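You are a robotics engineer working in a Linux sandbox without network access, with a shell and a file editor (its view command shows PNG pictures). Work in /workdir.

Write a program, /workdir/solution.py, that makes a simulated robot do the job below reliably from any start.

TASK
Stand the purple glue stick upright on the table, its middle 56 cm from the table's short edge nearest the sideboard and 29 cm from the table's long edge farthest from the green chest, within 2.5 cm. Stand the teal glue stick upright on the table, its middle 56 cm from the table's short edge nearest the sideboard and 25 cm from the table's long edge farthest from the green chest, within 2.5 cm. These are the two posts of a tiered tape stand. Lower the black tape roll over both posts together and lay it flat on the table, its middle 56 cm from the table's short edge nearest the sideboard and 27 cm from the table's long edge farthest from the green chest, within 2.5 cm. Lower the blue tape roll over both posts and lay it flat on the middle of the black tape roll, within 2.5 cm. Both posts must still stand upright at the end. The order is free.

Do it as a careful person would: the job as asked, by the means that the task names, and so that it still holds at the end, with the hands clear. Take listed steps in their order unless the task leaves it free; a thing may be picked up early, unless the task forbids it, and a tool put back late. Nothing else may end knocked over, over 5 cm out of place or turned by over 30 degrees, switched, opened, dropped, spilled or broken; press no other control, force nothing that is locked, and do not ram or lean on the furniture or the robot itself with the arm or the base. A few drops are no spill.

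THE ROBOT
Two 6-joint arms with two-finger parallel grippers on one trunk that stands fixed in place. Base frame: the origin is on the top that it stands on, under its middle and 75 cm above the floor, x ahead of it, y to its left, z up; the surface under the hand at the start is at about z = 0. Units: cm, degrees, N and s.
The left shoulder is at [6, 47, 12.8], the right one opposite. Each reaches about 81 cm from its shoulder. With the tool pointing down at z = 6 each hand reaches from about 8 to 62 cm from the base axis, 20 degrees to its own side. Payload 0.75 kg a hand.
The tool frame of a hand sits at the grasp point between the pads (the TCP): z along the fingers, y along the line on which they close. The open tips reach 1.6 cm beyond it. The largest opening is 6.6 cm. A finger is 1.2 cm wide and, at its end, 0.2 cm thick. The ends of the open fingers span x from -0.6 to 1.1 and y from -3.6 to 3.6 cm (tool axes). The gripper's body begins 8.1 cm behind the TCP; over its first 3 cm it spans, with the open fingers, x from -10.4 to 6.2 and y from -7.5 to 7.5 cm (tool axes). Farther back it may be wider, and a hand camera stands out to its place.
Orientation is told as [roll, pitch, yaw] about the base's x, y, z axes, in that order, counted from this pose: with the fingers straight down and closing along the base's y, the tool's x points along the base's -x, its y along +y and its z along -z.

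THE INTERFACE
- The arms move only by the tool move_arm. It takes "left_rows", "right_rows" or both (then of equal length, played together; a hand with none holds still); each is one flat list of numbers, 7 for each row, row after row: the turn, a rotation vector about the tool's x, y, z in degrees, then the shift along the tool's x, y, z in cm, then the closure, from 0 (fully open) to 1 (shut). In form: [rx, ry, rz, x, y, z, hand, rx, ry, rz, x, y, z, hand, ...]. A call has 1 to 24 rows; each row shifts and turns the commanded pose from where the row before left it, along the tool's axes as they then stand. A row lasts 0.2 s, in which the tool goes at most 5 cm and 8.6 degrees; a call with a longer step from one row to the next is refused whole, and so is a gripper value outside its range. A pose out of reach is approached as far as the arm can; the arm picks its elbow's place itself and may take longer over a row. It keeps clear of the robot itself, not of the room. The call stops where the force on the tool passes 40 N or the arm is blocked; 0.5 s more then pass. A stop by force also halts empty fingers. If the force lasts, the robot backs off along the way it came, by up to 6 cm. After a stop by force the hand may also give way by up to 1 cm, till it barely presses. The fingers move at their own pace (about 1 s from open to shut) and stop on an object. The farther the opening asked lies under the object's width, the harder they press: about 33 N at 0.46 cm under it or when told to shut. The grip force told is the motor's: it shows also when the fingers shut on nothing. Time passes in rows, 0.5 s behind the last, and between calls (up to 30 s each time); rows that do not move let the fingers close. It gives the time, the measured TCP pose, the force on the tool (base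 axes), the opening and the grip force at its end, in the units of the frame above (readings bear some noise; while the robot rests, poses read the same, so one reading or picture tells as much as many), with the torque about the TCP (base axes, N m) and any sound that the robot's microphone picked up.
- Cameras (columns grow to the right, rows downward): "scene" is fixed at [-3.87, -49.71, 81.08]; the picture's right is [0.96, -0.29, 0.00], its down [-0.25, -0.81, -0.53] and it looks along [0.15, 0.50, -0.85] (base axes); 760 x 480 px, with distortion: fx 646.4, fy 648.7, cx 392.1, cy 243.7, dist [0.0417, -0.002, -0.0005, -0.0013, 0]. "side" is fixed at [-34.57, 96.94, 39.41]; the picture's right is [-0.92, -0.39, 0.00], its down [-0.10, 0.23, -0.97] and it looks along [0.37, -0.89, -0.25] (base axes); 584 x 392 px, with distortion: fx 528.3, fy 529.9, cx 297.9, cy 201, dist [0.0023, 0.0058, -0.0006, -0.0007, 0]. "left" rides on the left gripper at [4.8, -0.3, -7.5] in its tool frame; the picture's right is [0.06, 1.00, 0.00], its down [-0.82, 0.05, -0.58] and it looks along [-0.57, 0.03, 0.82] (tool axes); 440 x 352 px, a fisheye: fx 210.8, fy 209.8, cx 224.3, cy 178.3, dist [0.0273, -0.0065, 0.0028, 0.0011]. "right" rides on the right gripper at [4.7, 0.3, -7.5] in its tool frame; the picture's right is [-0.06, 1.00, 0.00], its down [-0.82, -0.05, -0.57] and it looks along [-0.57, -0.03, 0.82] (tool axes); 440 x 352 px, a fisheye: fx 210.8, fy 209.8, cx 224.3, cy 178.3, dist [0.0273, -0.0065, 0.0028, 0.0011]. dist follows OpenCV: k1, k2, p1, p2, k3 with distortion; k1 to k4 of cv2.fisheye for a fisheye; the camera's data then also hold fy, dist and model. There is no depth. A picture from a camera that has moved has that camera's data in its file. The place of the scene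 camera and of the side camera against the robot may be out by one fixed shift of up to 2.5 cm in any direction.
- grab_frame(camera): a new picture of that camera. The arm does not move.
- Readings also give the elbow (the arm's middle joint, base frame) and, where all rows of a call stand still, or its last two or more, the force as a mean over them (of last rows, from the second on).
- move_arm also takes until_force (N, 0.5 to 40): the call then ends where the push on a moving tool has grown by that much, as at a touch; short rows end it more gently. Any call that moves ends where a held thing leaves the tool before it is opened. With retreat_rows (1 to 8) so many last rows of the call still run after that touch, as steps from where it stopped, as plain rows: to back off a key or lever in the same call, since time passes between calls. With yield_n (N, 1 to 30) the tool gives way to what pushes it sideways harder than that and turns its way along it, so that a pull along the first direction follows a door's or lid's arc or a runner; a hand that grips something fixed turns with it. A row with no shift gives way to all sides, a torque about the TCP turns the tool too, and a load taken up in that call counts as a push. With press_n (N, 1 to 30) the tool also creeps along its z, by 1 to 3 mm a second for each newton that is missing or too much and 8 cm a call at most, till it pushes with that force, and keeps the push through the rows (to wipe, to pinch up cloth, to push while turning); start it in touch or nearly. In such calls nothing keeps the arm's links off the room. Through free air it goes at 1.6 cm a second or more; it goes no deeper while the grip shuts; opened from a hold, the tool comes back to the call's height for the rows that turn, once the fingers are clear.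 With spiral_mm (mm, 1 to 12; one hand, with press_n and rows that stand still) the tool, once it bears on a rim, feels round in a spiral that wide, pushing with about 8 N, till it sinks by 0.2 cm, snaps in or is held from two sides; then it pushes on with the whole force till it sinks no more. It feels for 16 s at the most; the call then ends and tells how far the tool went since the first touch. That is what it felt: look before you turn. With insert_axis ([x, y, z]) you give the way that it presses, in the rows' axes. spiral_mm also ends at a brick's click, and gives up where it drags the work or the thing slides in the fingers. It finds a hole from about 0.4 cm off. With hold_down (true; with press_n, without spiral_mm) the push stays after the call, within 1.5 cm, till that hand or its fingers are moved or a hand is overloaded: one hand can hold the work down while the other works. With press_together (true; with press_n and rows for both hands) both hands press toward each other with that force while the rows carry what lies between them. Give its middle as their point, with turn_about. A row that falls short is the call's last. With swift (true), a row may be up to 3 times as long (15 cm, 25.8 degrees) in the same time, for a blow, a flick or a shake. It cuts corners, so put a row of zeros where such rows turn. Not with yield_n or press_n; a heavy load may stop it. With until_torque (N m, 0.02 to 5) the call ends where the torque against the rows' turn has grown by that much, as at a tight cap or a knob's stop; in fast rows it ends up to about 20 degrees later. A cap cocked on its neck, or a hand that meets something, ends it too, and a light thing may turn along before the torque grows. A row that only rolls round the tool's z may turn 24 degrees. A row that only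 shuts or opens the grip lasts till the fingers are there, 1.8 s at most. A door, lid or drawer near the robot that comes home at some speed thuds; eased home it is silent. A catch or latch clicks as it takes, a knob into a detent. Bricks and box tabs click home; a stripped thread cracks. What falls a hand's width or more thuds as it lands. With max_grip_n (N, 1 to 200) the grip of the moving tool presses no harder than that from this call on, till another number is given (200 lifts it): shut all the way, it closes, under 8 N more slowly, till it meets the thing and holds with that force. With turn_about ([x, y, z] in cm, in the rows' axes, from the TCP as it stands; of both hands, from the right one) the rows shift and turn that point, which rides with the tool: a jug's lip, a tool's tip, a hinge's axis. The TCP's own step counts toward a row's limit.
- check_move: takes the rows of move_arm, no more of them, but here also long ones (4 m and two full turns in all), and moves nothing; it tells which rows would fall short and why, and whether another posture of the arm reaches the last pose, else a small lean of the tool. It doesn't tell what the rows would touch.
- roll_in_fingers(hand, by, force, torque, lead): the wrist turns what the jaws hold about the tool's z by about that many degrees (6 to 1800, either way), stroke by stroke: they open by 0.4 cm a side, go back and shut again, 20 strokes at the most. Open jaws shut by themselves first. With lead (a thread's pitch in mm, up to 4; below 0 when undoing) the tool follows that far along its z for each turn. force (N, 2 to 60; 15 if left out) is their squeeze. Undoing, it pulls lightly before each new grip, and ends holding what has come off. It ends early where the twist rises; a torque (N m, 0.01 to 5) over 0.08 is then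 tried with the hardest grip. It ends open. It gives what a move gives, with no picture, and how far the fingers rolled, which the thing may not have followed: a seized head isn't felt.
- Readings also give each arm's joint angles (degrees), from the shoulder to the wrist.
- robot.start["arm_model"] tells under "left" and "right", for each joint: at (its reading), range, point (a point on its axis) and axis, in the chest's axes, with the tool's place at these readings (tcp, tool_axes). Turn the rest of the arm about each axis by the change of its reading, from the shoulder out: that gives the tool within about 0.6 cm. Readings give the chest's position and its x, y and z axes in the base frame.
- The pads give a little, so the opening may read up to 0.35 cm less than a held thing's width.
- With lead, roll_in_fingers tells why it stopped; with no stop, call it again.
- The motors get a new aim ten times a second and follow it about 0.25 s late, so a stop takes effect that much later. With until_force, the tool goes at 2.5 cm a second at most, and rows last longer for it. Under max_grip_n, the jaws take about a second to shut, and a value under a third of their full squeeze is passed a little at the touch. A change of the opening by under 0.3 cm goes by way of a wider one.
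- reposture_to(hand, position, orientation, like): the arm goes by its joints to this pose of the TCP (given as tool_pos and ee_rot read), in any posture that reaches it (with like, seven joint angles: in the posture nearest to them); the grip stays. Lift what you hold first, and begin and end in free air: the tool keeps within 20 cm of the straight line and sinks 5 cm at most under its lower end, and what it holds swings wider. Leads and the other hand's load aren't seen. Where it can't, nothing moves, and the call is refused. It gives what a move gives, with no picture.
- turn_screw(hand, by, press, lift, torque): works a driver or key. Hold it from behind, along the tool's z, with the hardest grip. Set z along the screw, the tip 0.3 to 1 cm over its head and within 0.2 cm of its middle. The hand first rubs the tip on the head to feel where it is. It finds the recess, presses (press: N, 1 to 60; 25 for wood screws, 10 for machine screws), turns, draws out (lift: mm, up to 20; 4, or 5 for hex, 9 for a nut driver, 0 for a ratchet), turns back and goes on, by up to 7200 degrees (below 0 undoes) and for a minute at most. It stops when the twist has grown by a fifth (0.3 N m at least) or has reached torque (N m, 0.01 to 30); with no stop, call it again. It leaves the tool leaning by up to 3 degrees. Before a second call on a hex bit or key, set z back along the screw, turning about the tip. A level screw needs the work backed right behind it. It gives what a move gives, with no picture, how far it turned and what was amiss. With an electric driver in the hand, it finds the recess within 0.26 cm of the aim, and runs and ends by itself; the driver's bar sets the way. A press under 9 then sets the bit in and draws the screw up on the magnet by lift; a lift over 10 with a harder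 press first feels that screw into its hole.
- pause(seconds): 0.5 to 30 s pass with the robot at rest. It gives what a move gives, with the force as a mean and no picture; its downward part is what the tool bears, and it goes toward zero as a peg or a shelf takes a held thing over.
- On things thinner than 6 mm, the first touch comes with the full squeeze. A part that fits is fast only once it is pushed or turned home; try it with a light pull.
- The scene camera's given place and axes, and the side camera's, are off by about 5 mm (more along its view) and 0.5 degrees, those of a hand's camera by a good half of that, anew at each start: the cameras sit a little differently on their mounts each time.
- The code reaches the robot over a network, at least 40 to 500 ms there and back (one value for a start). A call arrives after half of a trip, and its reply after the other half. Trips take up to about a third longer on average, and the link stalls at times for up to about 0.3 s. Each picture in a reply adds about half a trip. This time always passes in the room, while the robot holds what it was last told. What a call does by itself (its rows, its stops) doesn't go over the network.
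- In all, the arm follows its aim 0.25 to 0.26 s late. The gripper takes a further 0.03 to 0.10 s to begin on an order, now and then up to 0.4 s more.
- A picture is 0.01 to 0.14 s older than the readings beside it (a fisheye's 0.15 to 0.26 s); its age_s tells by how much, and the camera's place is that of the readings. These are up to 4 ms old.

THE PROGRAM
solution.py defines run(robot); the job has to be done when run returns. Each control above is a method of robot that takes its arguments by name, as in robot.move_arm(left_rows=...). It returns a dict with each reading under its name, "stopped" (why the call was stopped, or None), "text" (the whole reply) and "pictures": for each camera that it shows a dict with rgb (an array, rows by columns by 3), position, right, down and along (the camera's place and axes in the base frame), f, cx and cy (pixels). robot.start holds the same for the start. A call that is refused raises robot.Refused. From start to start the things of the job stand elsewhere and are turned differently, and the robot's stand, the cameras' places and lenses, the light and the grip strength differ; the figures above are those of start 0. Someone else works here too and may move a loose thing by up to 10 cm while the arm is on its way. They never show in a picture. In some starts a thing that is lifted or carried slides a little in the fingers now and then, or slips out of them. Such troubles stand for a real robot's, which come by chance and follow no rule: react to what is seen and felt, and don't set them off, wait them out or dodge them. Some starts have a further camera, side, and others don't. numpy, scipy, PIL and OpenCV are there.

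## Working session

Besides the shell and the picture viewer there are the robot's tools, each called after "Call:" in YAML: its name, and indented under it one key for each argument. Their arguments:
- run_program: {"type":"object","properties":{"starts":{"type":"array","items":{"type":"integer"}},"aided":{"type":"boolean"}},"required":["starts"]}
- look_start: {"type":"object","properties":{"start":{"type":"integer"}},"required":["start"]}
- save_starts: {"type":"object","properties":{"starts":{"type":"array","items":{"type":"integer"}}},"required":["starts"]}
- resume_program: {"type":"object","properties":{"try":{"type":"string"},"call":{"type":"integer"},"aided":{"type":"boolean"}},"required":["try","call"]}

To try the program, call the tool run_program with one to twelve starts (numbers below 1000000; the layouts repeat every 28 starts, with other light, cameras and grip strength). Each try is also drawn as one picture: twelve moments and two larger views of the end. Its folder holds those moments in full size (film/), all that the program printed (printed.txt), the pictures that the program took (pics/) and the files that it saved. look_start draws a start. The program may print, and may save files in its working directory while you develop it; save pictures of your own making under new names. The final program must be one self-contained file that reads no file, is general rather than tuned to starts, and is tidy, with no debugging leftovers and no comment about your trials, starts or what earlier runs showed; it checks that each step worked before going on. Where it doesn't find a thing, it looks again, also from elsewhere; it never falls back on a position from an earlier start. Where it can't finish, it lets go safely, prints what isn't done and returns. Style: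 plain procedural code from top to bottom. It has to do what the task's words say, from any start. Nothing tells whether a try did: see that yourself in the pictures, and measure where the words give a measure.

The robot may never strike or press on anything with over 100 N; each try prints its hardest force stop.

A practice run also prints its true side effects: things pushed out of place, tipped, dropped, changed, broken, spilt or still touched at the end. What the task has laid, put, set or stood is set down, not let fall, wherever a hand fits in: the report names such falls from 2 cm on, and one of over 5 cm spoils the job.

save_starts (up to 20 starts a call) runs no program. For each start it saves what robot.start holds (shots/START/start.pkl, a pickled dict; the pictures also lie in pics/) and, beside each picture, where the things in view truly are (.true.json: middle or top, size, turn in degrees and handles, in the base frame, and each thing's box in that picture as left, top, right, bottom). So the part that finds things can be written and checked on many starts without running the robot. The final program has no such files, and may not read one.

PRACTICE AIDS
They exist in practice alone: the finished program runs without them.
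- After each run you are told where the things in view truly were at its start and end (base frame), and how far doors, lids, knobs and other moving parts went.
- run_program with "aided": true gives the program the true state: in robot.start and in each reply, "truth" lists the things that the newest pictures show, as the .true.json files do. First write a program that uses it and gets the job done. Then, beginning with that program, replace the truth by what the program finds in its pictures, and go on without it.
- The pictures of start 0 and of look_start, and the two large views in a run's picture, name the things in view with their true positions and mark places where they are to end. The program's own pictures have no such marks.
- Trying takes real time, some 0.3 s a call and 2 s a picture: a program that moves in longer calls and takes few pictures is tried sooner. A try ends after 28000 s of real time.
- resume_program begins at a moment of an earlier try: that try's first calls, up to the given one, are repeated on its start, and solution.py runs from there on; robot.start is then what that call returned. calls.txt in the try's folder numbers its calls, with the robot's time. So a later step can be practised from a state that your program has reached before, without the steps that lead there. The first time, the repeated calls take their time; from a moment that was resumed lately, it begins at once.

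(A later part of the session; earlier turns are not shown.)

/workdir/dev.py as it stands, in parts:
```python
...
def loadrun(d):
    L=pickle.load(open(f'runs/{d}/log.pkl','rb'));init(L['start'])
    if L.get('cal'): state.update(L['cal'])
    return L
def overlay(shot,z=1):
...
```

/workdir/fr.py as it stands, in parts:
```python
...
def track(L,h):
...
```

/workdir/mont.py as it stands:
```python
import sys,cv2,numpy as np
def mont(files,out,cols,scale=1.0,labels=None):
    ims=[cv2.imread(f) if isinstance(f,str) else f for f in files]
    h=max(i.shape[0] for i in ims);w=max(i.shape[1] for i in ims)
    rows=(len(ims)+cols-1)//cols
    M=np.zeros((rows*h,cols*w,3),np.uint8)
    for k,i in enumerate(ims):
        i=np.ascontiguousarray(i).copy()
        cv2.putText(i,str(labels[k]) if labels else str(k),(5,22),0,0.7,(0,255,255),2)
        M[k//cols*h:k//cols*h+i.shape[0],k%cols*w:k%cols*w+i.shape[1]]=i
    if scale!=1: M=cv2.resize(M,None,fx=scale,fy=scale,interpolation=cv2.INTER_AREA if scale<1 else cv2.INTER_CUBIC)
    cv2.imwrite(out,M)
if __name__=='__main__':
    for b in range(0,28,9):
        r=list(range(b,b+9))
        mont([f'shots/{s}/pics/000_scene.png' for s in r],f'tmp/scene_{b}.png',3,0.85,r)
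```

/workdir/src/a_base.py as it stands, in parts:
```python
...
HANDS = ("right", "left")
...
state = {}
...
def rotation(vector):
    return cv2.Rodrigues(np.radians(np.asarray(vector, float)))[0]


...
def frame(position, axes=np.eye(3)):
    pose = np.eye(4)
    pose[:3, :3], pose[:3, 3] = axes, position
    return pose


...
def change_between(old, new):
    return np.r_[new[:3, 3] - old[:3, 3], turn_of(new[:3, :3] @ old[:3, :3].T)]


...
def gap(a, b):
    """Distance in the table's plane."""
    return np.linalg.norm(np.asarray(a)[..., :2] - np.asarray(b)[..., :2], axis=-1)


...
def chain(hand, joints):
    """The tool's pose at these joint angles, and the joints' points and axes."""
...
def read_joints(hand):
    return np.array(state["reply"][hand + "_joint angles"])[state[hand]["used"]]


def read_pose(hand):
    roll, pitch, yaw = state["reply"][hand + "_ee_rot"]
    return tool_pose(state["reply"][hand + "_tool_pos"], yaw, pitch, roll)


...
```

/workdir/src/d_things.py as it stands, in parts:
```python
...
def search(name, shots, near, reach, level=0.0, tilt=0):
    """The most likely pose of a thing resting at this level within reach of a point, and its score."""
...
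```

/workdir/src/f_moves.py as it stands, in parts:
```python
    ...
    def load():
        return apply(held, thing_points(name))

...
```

```bash
cd /workdir && sed -n '/plan black/,/TROUBLE the teal/p' runs/009_start8/notes.txt | tail -75 | head -62| sed 's/  */ /g' | cut -c1-170 | grep -v "guess\|refined"; python3 - <<'E'
from dev import *
L=loadrun('009_start8');K=L['keep']
mont([overlay(K[k],1) for k in (42,43,44,45)],'tmp/a.png',4,1,[42,43,44,45])
E
```

```text
[256 t=380.4] creep 10.75 [-0.25 0.11 0.17 0.18 0.35 -0.13] [0.3, -0.2, -7.7]
[257 t=381.6] creep 12.93 [-0.02 0.04 0.1 0.39 -0.06 -0.23] [-0.3, 0.3, -8.0]
[258 t=381.6] truth ('d', 16.8, -0.8, 2.4, 0)
[258 t=381.6] look 66 right 116 drift [-0.13 0.22 -0.12 0. -0.03 -0.01] at [17.62 3.82 12.87]
[258 t=381.6] confirm black [17.37 -0.95 0. ] moved 0.05 q 0.87
[258 t=381.6] ==== step blue [17.35 -0.96 4.8 ]
[258 t=381.6] plan blue left cost 0.33 grip [17.45 32.09 2.1 ] [ 0. 0. -30.] end [17.55 3.74 6.9 ] [0. 0. 0.]
[263 t=391.1] look 67 left 47 drift [-0.1 -0.12 0.24 -0.16 0.19 0.19] at [17.23 31.93 10.05]
[263 t=391.1] confirm blue [14.92 28.18 0. ] moved 0.06 q 1.
[264 t=392.5] creep 8.56 [-0.11 0.03 -0.57 1.29 1.14 0.09] [-0.5, -0.3, 6.9]
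[265 t=393.6] creep 7.08 [-0.08 -0.09 -0.07 -0.2 0.1 -0.03] [0.6, -0.1, 6.0]
[266 t=394.6] creep 5.6 [-0.01 0.1 -0.55 0.97 0.87 -0.23] [0.0, -0.3, 6.7]
[267 t=394.6] look 68 left 22 drift [-0.17 -0.17 0. 0.01 0.21 0.25] at [17.36 32.21 4.81]
[267 t=394.6] confirm blue [14.9 28.15 0. ] moved 0.04 q 0.96
[268 t=395.9] creep 3.46 [-0.07 0.1 -0.57 0.9 0.64 0.12] [0.0, 0.2, 7.6]
[269 t=397.0] creep 2.1 [-0.14 0.17 -0.36 1.34 1.01 -0. ] [-4.3, 5.7, 26.9]
[270 t=397.0] look 69 left 10 drift [-0.16 -0.08 -0.03 -0.14 0.35 0.52] at [17.29 32.38 1.71]
[270 t=397.0] confirm blue [14.94 28.15 0. ] moved 0.04 q 0.88
[271 t=398.2] settle [-0.19 0.27 -0.41 0.55 0.47 -0.05]
[272 t=399.0] settle [-0.09 0.15 -0.3 0.42 0.08 -0.05]
[273 t=399.8] settle [ 0.08 -0.11 0.01 -0.21 -0.26 -0.02]
[275 t=401.1] truth ('m', 14.2, 28.1, 1.3, 0)
[275 t=401.1] look 70 left 0 drift [-0.16 -0.08 -0.03 -0.14 0.35 0.52] at [17.51 31.91 2.24]
[275 t=401.1] held blue [ 0.43 -4.61 2.11] [-0.01 0.01 -1. ] world [14.84 28.1 0.16] [0.01 0.01 1. ] q 0.92 opening 1.71
[276 t=402.6] creep 4.49 [-0.03 0.11 -0.15 0.22 0.02 -0.08] [2.6, -0.7, -11.6]
[277 t=403.9] creep 6.73 [-0.01 0.06 -0.01 0.08 0.03 -0.02] [0.6, -3.6, -10.8]
[278 t=405.1] creep 8.97 [ 0.03 -0. -0.01 -0.02 0.17 -0.27] [0.9, -2.4, -9.1]
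[279 t=406.3] creep 11.22 [-0.01 -0.05 0.03 -0.04 0. 0.36] [2.7, -1.4, -8.5]
[280 t=407.6] creep 13.46 [ 0.04 -0.12 0.04 0.15 -0.02 0.1 ] [2.0, -2.4, -9.8]
[281 t=407.6] truth ('m', 14.2, 28.1, 12.5, 2)
[281 t=407.6] look 71 left 38 drift [-0.05 -0.03 -0.17 -0.39 0.15 0.09] at [17.65 31.84 13.37]
[281 t=407.6] held blue [ 0.59 -4.57 2.02] [-0.05 0.01 -1. ] world [14.85 28.16 11.37] [ 0.04 -0. 1. ] q 0.93 opening 1.6
[283 t=410.4] truth ('m', 17.7, 0.8, 12.9, 1)
[283 t=410.4] look 72 left 59 drift [ 0.03 0. 0.06 -0.01 0.15 0.07] at [18.74 5.57 14.12]
[283 t=410.4] held blue [ 0.57 -4.73 2.07] [-0.05 0.01 -1. ] world [18.26 0.9 11.89] [-0.01 -0.02 1. ] q 0.88 opening 1.6
[283 t=410.4] confirm purple [18.85 -2.04 0. ] moved 0.07 q 0.75
[285 t=412.1] truth ('m', 14.4, 0.7, 12.5, 1)
[285 t=412.1] look 73 left 52 drift [ 0.09 -0.24 0.05 -0.02 -0.18 0.18] at [15.55 5.08 13.61]
[285 t=412.1] held blue [ 0.65 -4.57 2.09] [-0.05 0.01 -1. ] world [15.04 0.55 11.4 ] [-0.01 -0.01 1. ] q 0.91 opening 1.6
[285 t=412.1] confirm teal [15.76 -1.99 0. ] moved 0.14 q 0.8
[286 t=413.5] settle [-0.16 0.1 0.26 -0.26 0.13 -0.03]
[287 t=414.3] creep 12.6 [-0.01 -0.06 0.09 -0.36 0.24 -0.07] [0.4, -0.8, 5.0]
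[288 t=415.1] creep 11.96 [ 0.05 -0.08 0.04 -0.08 0.06 0.29] [0.2, -1.3, 4.9]
[289 t=416.0] creep 11.32 [ 0.06 0.02 0.09 0.2 -0.13 0.25] [1.6, -0.4, 4.6]
[290 t=417.0] creep 10.68 [ 0. -0.04 -0.02 0.12 -0.12 -0.11] [1.0, -2.3, 5.4]
[291 t=417.0] truth ('m', 16.7, -0.7, 9.5, 0)
[291 t=417.0] look 74 left 43 drift [ 0.02 -0.28 0.08 -0.07 -0.12 0.11] at [17.77 3.61 10.68]
[291 t=417.0] held blue [ 0.59 -4.56 2.15] [-0.05 0.01 -1. ] world [17.28 -0.92 8.44] [-0. -0. 1.] q 0.93 opening 1.6
[292 t=418.4] creep 9.45 [-0.03 0.05 -0.27 0.14 -0.01 -0.3 ] [1.0, -0.8, 4.3]
[293 t=419.3] creep 8.22 [-0.11 -0.02 -0.32 0.34 0.32 -0.18] [-0.2, -2.0, 3.5]
[294 t=419.3] truth ('m', 16.6, -0.6, 6.7, 1)
[294 t=419.3] look 75 left 26 drift [ 0.03 -0.29 0.14 -0.06 -0.08 -0.05] at [17.69 3.64 7.97]
[294 t=419.3] held blue [ 0.61 -4.52 2.21] [-0.05 0.01 -1. ] world [17.15 -0.85 5.67] [ 0.01 -0. 1. ] q 0.93 opening 1.6
[295 t=420.5] creep 7.36 [ 0.1 0.04 -0.15 -0.04 -0.01 0.29] [0.4, -0.8, 8.7]
[296 t=421.3] creep 6.75 [ 0.05 -0.04 0.45 -0.35 -0.2 0.28] [1.9, -6.3, 19.6]
[298 t=423.6] creep 8.67 [-0.01 -0.04 -0.36 0.41 0.04 0.16] [1.2, 0.0, -8.3]
[299 t=425.0] creep 10.84 [-0.03 -0.11 0.12 0.14 0.07 0.05] [0.3, -1.2, -8.2]
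[300 t=426.2] creep 13. [-0.03 -0.14 0.37 -0.23 0.12 -0.18] [-0.1, -1.5, -8.3]
[301 t=426.2] truth ('m', 16.8, -0.8, 6.1, 0)
[301 t=426.2] look 76 left 92 drift [ 0.04 -0.25 -0.04 -0.06 -0.12 0.13] at [17.78 3.53 13.19]
[301 t=426.2] confirm blue [17.33 -0.93 4.8 ] moved 0.06 q 0.97
[305 t=433.2] survey 3
```

View /workdir/tmp/a.png

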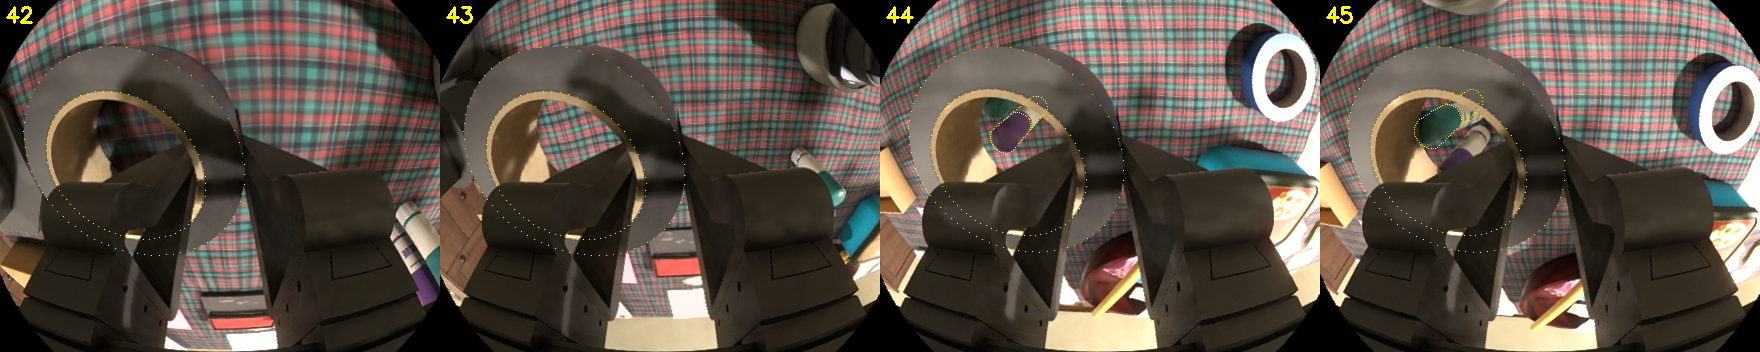

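```bash
cd /workdir && awk -F'[[ ]' '$2>=158 && $2<=168' runs/009_start8/notes.txt | sed 's/  */ /g' | cut -c1-190; python3 - <<'E'
from dev import *
L=loadrun('009_start8')
for i in range(158,166):
    n,k,o=L['calls'][i]
    if n=='move_arm': print(i,np.reshape(k['right_rows'],(-1,7)).sum(0),o['right_tool_pos'],o['right_force'],o['right_joint angles'])
    else: print(i,n,o['pictures']['right']['position'],o['pictures']['right'].get('age_s'))
E
```

```text
[158 t=251.8] creep 15.4 [-0.01 0.06 0.02 -0.21 -0.24 -0.35] [1.4, 1.3, -10.2]
[159 t=251.8] truth ('d', 6.8, -24.9, 13.7, 0)
[159 t=251.8] look 43 right 76 drift [-0.06 0.05 -0.15 0.15 0.11 0.02] at [ 7.18 -20.36 15.3 ]
[159 t=251.8] held black [-0.11 -4.67 4.04] [-0. -0. -1.] world [ 7.21 -25.07 11.3 ] [0.01 0.01 1. ] q 0.82 opening 1.78
[161 t=255.2] truth ('d', 17.5, 1.5, 13.9, 1)
[161 t=255.2] look 44 right 100 drift [-0.19 0.08 0.04 0.01 0.07 -0.11] at [17.87 5.93 16.11]
[161 t=255.2] held black [-0.19 -4.64 4.46] [ 0.01 -0. -1. ] world [18.01 1.22 11.72] [-0.01 0.01 1. ] q 0.83 opening 1.74
[161 t=255.2] confirm purple [18.9 -2.14 0. ] moved 0.15 q 0.88
[163 t=256.9] truth ('g', 14.3, -2.0, 5.0, 11) ('d', 14.4, 1.3, 12.2, 2)
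[163 t=256.9] look 45 right 86 drift [ 0.02 0.31 -0.02 -0.13 -0.12 -0.17] at [14.96 6. 14.2 ]
[163 t=256.9] held black [-0.13 -4.7 4.4 ] [ 0.01 0. -1. ] world [15.03 1.15 9.97] [0.01 0.04 1. ] q 0.9 opening 1.74
[163 t=256.9] confirm teal [14.65 -2.22 0. ] moved 1.18 q 0.48
[164 t=258.5] creep 15.43 [-0.09 -0.09 -0.08 0.1 0.01 0.04] [-3.9, -24.7, -10.5]
[164 t=258.5] detour [np.float64(4.244253627042518), np.float64(3.5649175256078802), np.float64(3.311286292593321), np.float64(3.412005237937162), np.float64(3.9545078483613816), np.float64(
158 grab_frame [  2.28 -20.32  22.93] 0.214
159 [  1.01  -0.26  -1.32 -11.27  26.17  -0.95  12.  ] [17.57, 5.69, 15.95] [-5.3, -24.6, -10.3] [77.1, 43.8, 0.0, 35.5, 1.5, 102.4, 76.2]
160 grab_frame [13.13  6.12 23.53] 0.198
161 [-0.69  0.84 -0.59  3.43 -0.2   0.46  2.  ] [14.44, 5.48, 14.11] [5.5, 28.2, 4.8] [79.9, 41.2, 0.0, 43.8, 2.7, 97.8, 78.2]
162 grab_frame [10.13  5.9  21.81] 0.222
163 [ 1.48  0.24 -0.04 -0.05  0.07  0.09  2.  ] [14.36, 5.4, 15.26] [-3.9, -24.7, -10.5] [80.0, 41.1, 0.0, 41.9, 2.7, 99.7, 78.2]
164 [-0.06 -0.03 -0.19 -2.15  0.64 -0.29  2.  ] [16.24, 6.26, 15.67] [-6.2, -22.4, -8.6] [78.2, 46.2, 0.0, 31.6, 2.7, 104.7, 76.9]
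165 [ -1.29  -0.43   0.33  -0.81 -15.35  -0.79   9.  ] [17.74, -8.83, 15.69] [5.2, 16.5, -0.1] [71.6, 10.8, 0.0, 89.9, 2.7, 82.3, 69.1]
```

```bash
cd /workdir && python3 - <<'E'
import re,glob,numpy as np
for f in sorted(glob.glob('runs/009_start*/notes.txt')):
    ls=open(f).read().split('\n');out=[]
    for a,b in zip(ls,ls[1:]):
        m=re.search(r'held (\w+).*world \[([^\]]*)\]',a)
        if m and 'confirm' in b: out.append(m.group(1)+' '+m.group(2).split()[2])
        if 'plan ' in a: out.append('|'+a.split()[4][0])
    print(f[5:15],*out)
E
cat > t16.py <<'E'
# joint-space tracking: commanded joint change vs achieved, per call
from dev import *
import sys
rows=[]
for d in sys.argv[1:]:
    L=loadrun(d); prev=L['start']
    for i,(n,k,o) in enumerate(L['calls']):
        if n!='move_arm': continue
        h='right' if 'right_rows' in k else 'left'
        print(d,i,h,o['text'][:900]) if i==161 and d=='009_start8' else 0
E
python3 t16.py 009_start8
```

```text
009_start2 |r |r |r black 12.01 black 11. |l blue 11.53 blue 10.94
009_start4 |r |r |r black 11.91 black 11.25 |l blue 11.55 blue 10.45
009_start5
009_start6 |r |r |r black 12.06 black 10.57 |l blue 11.51 blue 10.61
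009_start7 |r |r |r |r black 12.07 black 10.63 |l blue 11.24 blue 10.84
009_start8 |r |l |r |r black 11.72 black 9.97 |r black 12.02 black 9.73 |l blue 11.89 blue 11.4
009_start8 161 right time_s: 256.9
left_tool_pos: [31.39, 47.49, 28.04]
left_ee_rot: [-4.6, 1.9, 0.1]
left_force: [-1.6, -0.8, 0.3]
left_torque: [-0.03, -0.05, 0.01]
left_grip_width: 6.58
left_gripper_force: 0.2
left_joint angles: [-4.6, -17.8, 0.0, 98.7, 4.5, 101.3, -3.7]
left_elbow: [2.46, 46.7, 43.19]
right_tool_pos: [14.44, 5.48, 14.11]
right_ee_rot: [-2.2, 3.1, 1.9]
right_force: [5.5, 28.2, 4.8]
right_torque: [-0.52, -0.06, 0.05]
right_grip_width: 1.74
right_gripper_force: 21.8
right_joint angles: [79.9, 41.2, 0.0, 43.8, 2.7, 97.8, 78.2]
right_elbow: [10.51, -23.14, 31.28]
right joints allow a turn about the tool's z of: [90.0, -250.0]
chest position: [0.01, -0.0, 12.78]
chest axes: [[1.0, 0.0, 0.0], [0.0, 1.0, 0.0], [0.0, 0.0, 1.0]]
```

```bash
cd /workdir && cat > t16.py <<'E'
# commanded joints vs. achieved
from dev import *
import sys
def ik(hand,pose,j):
    j=j.copy()
    for _ in range(60):
        r,p,a=chain(hand,j); e=change_between(r,pose)
        if np.abs(e).max()<.002: return j
        J=np.r_[np.radians(np.cross(a,r[:3,3]-p)).T,a.T]; s=np.linalg.solve(J.T@J+1e-6*np.eye(6),J.T@e); j+=s*min(1,10/np.abs(s).max())
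    return j*np.nan
D={}
for d in sys.argv[1:]:
    L=loadrun(d)
    for h in HANDS:
        state['reply']=L['start']; C=read_pose(h); a0=read_joints(h); R=[]
        print(d,h,L['start'][h+'_tool_pos'],L['start'][h+'_ee_rot'])
        for i,(n,k,o) in enumerate(L['calls']):
            if n!='move_arm' or h+'_rows' not in k: continue
            state['reply']=o
            for r in np.reshape(k[h+'_rows'],(-1,7)): C=C@frame(r[3:6],rotation(r[:3]))
            if o['stopped']: C=read_pose(h)
            a=read_joints(h); P=read_pose(h)
            c=ik(h,chain(h,a)[0]@np.linalg.inv(P)@C,a)
            T,pts,ax=chain(h,a)
            R.append(np.r_[i,a,c-a,a-a0,o[h+'_grip_width'],P[2,3],gap(pts[2],pts[1]),gap(pts[4],pts[1]),gap(pts[4],pts[2])]);a0=a
        D[d,h]=np.array(R)
pickle.dump(D,open('tmp/track.pkl','wb'))
import matplotlib;matplotlib.use('Agg');import matplotlib.pyplot as plt
f,A=plt.subplots(len(D),6,figsize=(18,2.3*len(D)))
for r,(k,R) in enumerate(D.items()):
    for j in range(6):
        mv=R[:,13+j]; col=np.where(mv>.15,'r',np.where(mv<-.15,'b','0.7'))
        A[r,j].scatter(R[:,22] if j<3 else R[:,1+j],R[:,7+j],c=col,s=6);A[r,j].set_ylim(-4,4) if j in(1,2) else A[r,j].set_ylim(-2,2);A[r,j].grid();A[r,j].set_title(f'{k[0][4:]} {k[1]} j{j}',fontsize=8)
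plt.tight_layout();plt.savefig('tmp/a.png',dpi=85)
E
python3 t16.py 009_start8 009_start2 009_start4
```

```text
009_start8 right [26.91, -10.92, 19.89] [-0.5, 0.3, 0.1]
009_start8 left [36.48, 20.49, 22.39] [0.4, 0.4, -0.1]
009_start2 right [34.57, -40.34, 30.66] [-0.2, 0.4, 0.1]
009_start2 left [35.16, 2.1, 18.21] [3.3, 2.1, 0.0]
009_start4 right [39.23, -45.65, 24.17] [0.0, 0.5, 0.1]
009_start4 left [29.04, -0.03, 19.76] [0.7, 0.3, -0.1]Traceback (most recent call last):
  File "/workdir/t16.py", line 28, in <module>
    import matplotlib;matplotlib.use('Agg');import matplotlib.pyplot as plt
    ^^^^^^^^^^^^^^^^^
ModuleNotFoundError: No module named 'matplotlib'
```

View /workdir/tmp/a.png

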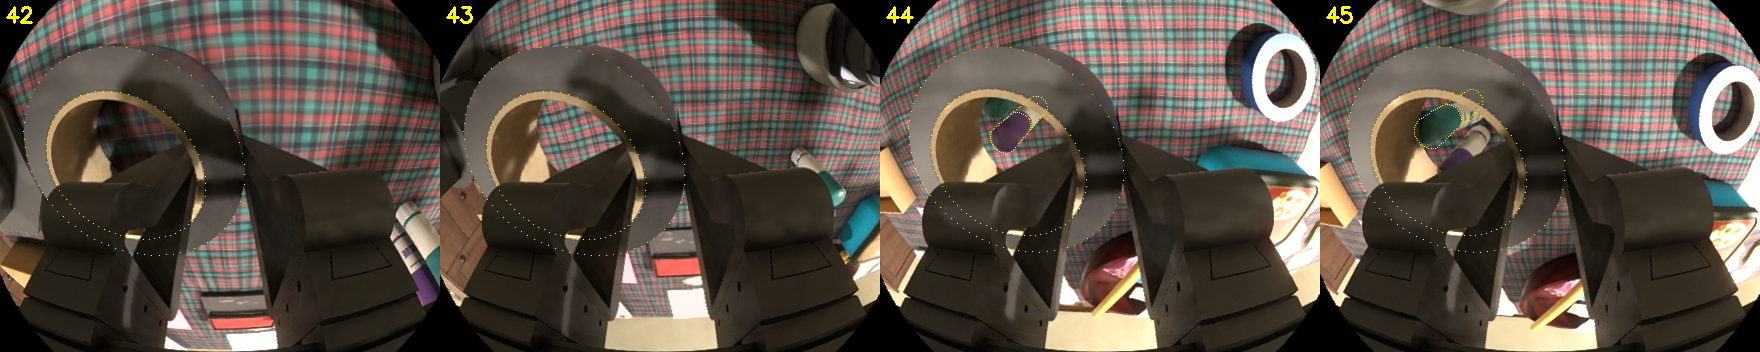

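```bash
cd /workdir && python3 - <<'E'
s=open('t16.py').read()
s=s[:s.index('import matplotlib')]+'''
def plot(x,y,col,ylim,title,W=300,H=190):
    im=np.full((H,W,3),255,np.uint8); x0,x1=np.nanmin(x),np.nanmax(x)
    for g in range(-ylim,ylim+1): cv2.line(im,(0,int(H/2-g/ylim*H/2)),(W,int(H/2-g/ylim*H/2)),(0,0,0) if g==0 else (220,220,220))
    for a,b,c in zip(x,y,col):
        if np.isfinite(b): cv2.circle(im,(int(5+(a-x0)/(x1-x0+1e-9)*(W-10)),int(H/2-b/ylim*H/2)),2,c,-1)
    cv2.putText(im,f'{title} x {x0:.0f}..{x1:.0f}',(3,12),0,.4,(0,0,0));cv2.rectangle(im,(0,0),(W-1,H-1),(0,0,0));return im
rows=[]
for k,R in D.items():
    row=[]
    for j in range(6):
        mv=R[:,13+j]; col=[(0,0,255) if m>.15 else (255,0,0) if m<-.15 else (180,180,180) for m in mv]
        row.append(plot(R[:,22] if j<3 else R[:,1+j],R[:,7+j],col,4 if j in(1,2) else 2,f'{k[0][4:]} {k[1]} j{j}'))
    rows.append(np.hstack(row))
cv2.imwrite('tmp/a.png',np.vstack(rows))
'''
open('t16.py','w').write(s)
E
python3 t16.py 009_start8 009_start2 009_start4 >/dev/null
```

```text
(no output)
```

View /workdir/tmp/a.png

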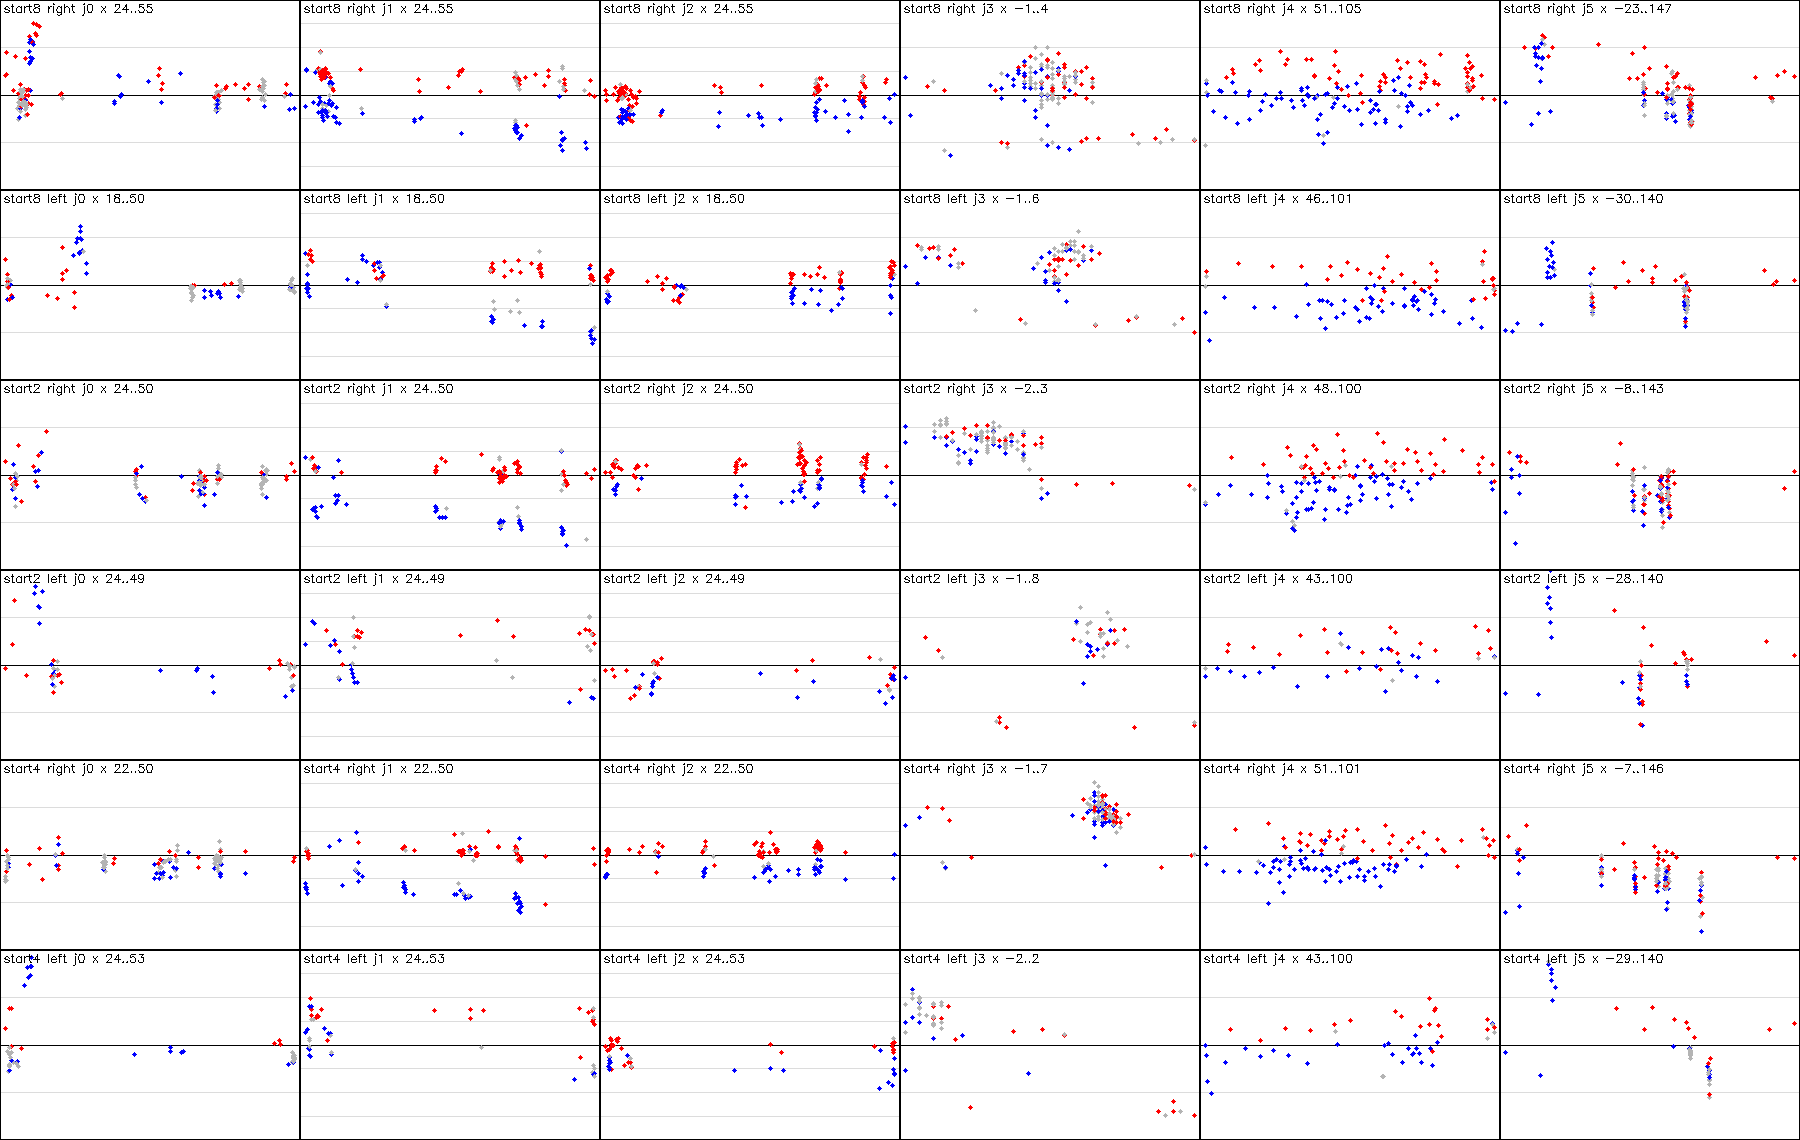

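```bash
cd /workdir && python3 - <<'E'
import pickle,numpy as np
np.set_printoptions(precision=2,suppress=True,linewidth=200)
print(np.array([[pickle.load(open(f'shots/{s}/start.pkl','rb'))[h+k] for k in ('_tool_pos','_ee_rot')] for s in range(0,28,2) for h in ('left','right')]).reshape(-1,12))
D=pickle.load(open('tmp/track.pkl','rb'));R=D['009_start8','right']
for r in R[(R[:,0]>=155)&(R[:,0]<=166)]: print(r[0],r[1:7],r[7:13],r[19:])
E
cat > t17.py <<'E'
from dev import *
L=loadrun('009_start8');a=state['right'];print(a['points'],a['axes'],a['at'],a['range'],a['offsets'],sep='\n')
for e in (0,5,10,15,20,25,30,35,40,50,60):
    T,p,_=chain('right',np.array([0,40,e,0,90,0.]));print(e,np.linalg.norm(p[4]-p[1]).round(2),np.linalg.norm(p[4]-T[:3,3]).round(2),end=' | ')
E
python3 t17.py
```

```text
[[ 35.37   2.11  19.67   0.7    0.5    0.    27.19 -22.7   30.66  -0.4    0.3    0.1 ]
 [ 35.16   2.1   18.21   3.3    2.1    0.    34.57 -40.34  30.66  -0.2    0.4    0.1 ]
 [ 29.04  -0.03  19.76   0.7    0.3   -0.1   39.23 -45.65  24.17   0.     0.5    0.1 ]
 [ 28.99  -1.15  19.79   0.7    0.3   -0.1   34.62 -43.7   30.14   0.     0.5    0.1 ]
 [ 36.48  20.49  22.39   0.4    0.4   -0.1   26.91 -10.92  19.89  -0.5    0.3    0.1 ]
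 [ 35.06   5.19  19.78   0.7    0.4   -0.1   32.6  -26.27  27.06  -0.4    0.4    0.1 ]
 [ 28.96  -1.3   19.68   0.8    0.5    0.    37.85 -45.2   26.05  -0.1    0.5    0.1 ]
 [ 39.55  46.99  20.44   0.1    0.5    0.    33.72 -44.07  27.99  -0.2    0.3    0.  ]
 [ 31.97  15.25  27.19   0.5    0.3   -0.1   37.03 -19.34  19.92  -0.5    0.5    0.1 ]
 [ 33.63  11.03  19.8    0.7    0.5   -0.1   38.69 -15.8   19.82  -0.4    0.6    0.1 ]
 [ 33.64  11.09  19.77   0.6    0.5    0.    36.78 -19.97  22.04  -0.4    0.5    0.2 ]
 [ 29.    -1.25  19.71   0.8    0.3    0.    35.34 -43.74  30.29  -0.2    0.3    0.1 ]
 [ 34.68   7.31  22.95   0.6    0.4   -0.1   30.96 -28.21  32.76  -0.4    0.4    0.1 ]
 [ 39.64  46.97  23.07   0.1    0.6    0.1   27.28 -39.08  23.6   -0.1    0.3    0.  ]]
155.0 [ 86.7 -12.3 127.4   2.4  66.3  85.3] [-0.27 -0.73 -1.02  0.4   0.75 -0.24] [ 1.78 10.7   0.57 26.6  27.17]
156.0 [ 86.8 -14.2 124.2   2.4  71.3  85.3] [-0.21 -0.73 -0.82  0.27  0.38  0.21] [ 1.78 13.1   1.58 26.61 28.19]
157.0 [ 87.  -15.3 121.    2.1  75.8  86.2] [-0.42 -0.89 -0.82  0.5   0.49 -0.37] [ 1.78 15.26  2.17 26.71 28.88]
159.0 [ 77.1  43.8  35.5   1.5 102.4  76.2] [-0.3   0.04 -0.15  0.46 -0.07 -0.42] [ 1.74 15.95 25.07 54.54 29.48]
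161.0 [79.9 41.2 43.8  2.7 97.8 78.2] [ 0.03 -1.98  0.52  0.35 -0.44  0.16] [ 1.74 14.11 24.24 54.13 29.89]
163.0 [80.  41.1 41.9  2.7 99.7 78.2] [-0.03  0.17 -0.95  0.26  0.47  0.12] [ 1.74 15.26 24.21 53.99 29.78]
164.0 [ 78.2  46.2  31.6   2.7 104.7  76.9] [-0.29 -0.08  0.02  0.18 -0.09 -0.56] [ 1.74 15.67 25.78 55.1  29.32]
165.0 [71.6 10.8 89.9  2.7 82.3 69.1] [-0.16 -1.63  0.38 -0.15 -0.3   0.04] [ 1.74 15.69 11.48 40.95 29.48]
166.0 [ 88.1 -17.3 122.3   1.1  75.   86.8] [ 0.03 -0.75  0.16  0.14 -0.17  0.11] [ 1.74 15.48  3.23 25.75 28.98]
[[  6.01 -47.     7.98]
 [  6.01 -47.    12.78]
 [ 12.01 -36.65  40.93]
 [ 22.03 -19.36  40.2 ]
 [ 27.04 -10.71  39.83]
 [ 26.97 -10.81  29.36]]
[[ 0.    0.    1.  ]
 [-0.87  0.5   0.  ]
 [-0.87  0.5   0.  ]
 [ 0.5   0.86 -0.04]
 [-0.87  0.5   0.  ]
 [-0.01 -0.01 -1.  ]]
[59.91 11.79 80.31  0.03 88.55 59.77]
[[-175.  175.]
 [-104.   70.]
 [   2.  178.]
 [-175.  175.]
 [-105.  126.]
 [-175.  175.]]
[ 0.16  0.16 -0.55 -1.77 -0.35  1.54]
0 60.3 19.97 | 5 60.5 19.97 | 10 60.58 19.97 | 15 60.55 19.97 | 20 60.41 19.97 | 25 60.15 19.97 | 30 59.78 19.97 | 35 59.29 19.97 | 40 58.69 19.97 | 50 57.15 19.97 | 60 55.18 19.97 | 
```

```bash
cd /workdir && sed -i "s/C=read_pose(h); a0=/C=tool_pose(read_pose(h)[:3,3]); a0=/" t16.py && python3 t16.py 009_start8 009_start2 009_start4 >/dev/null
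```

```text
(no output)
```

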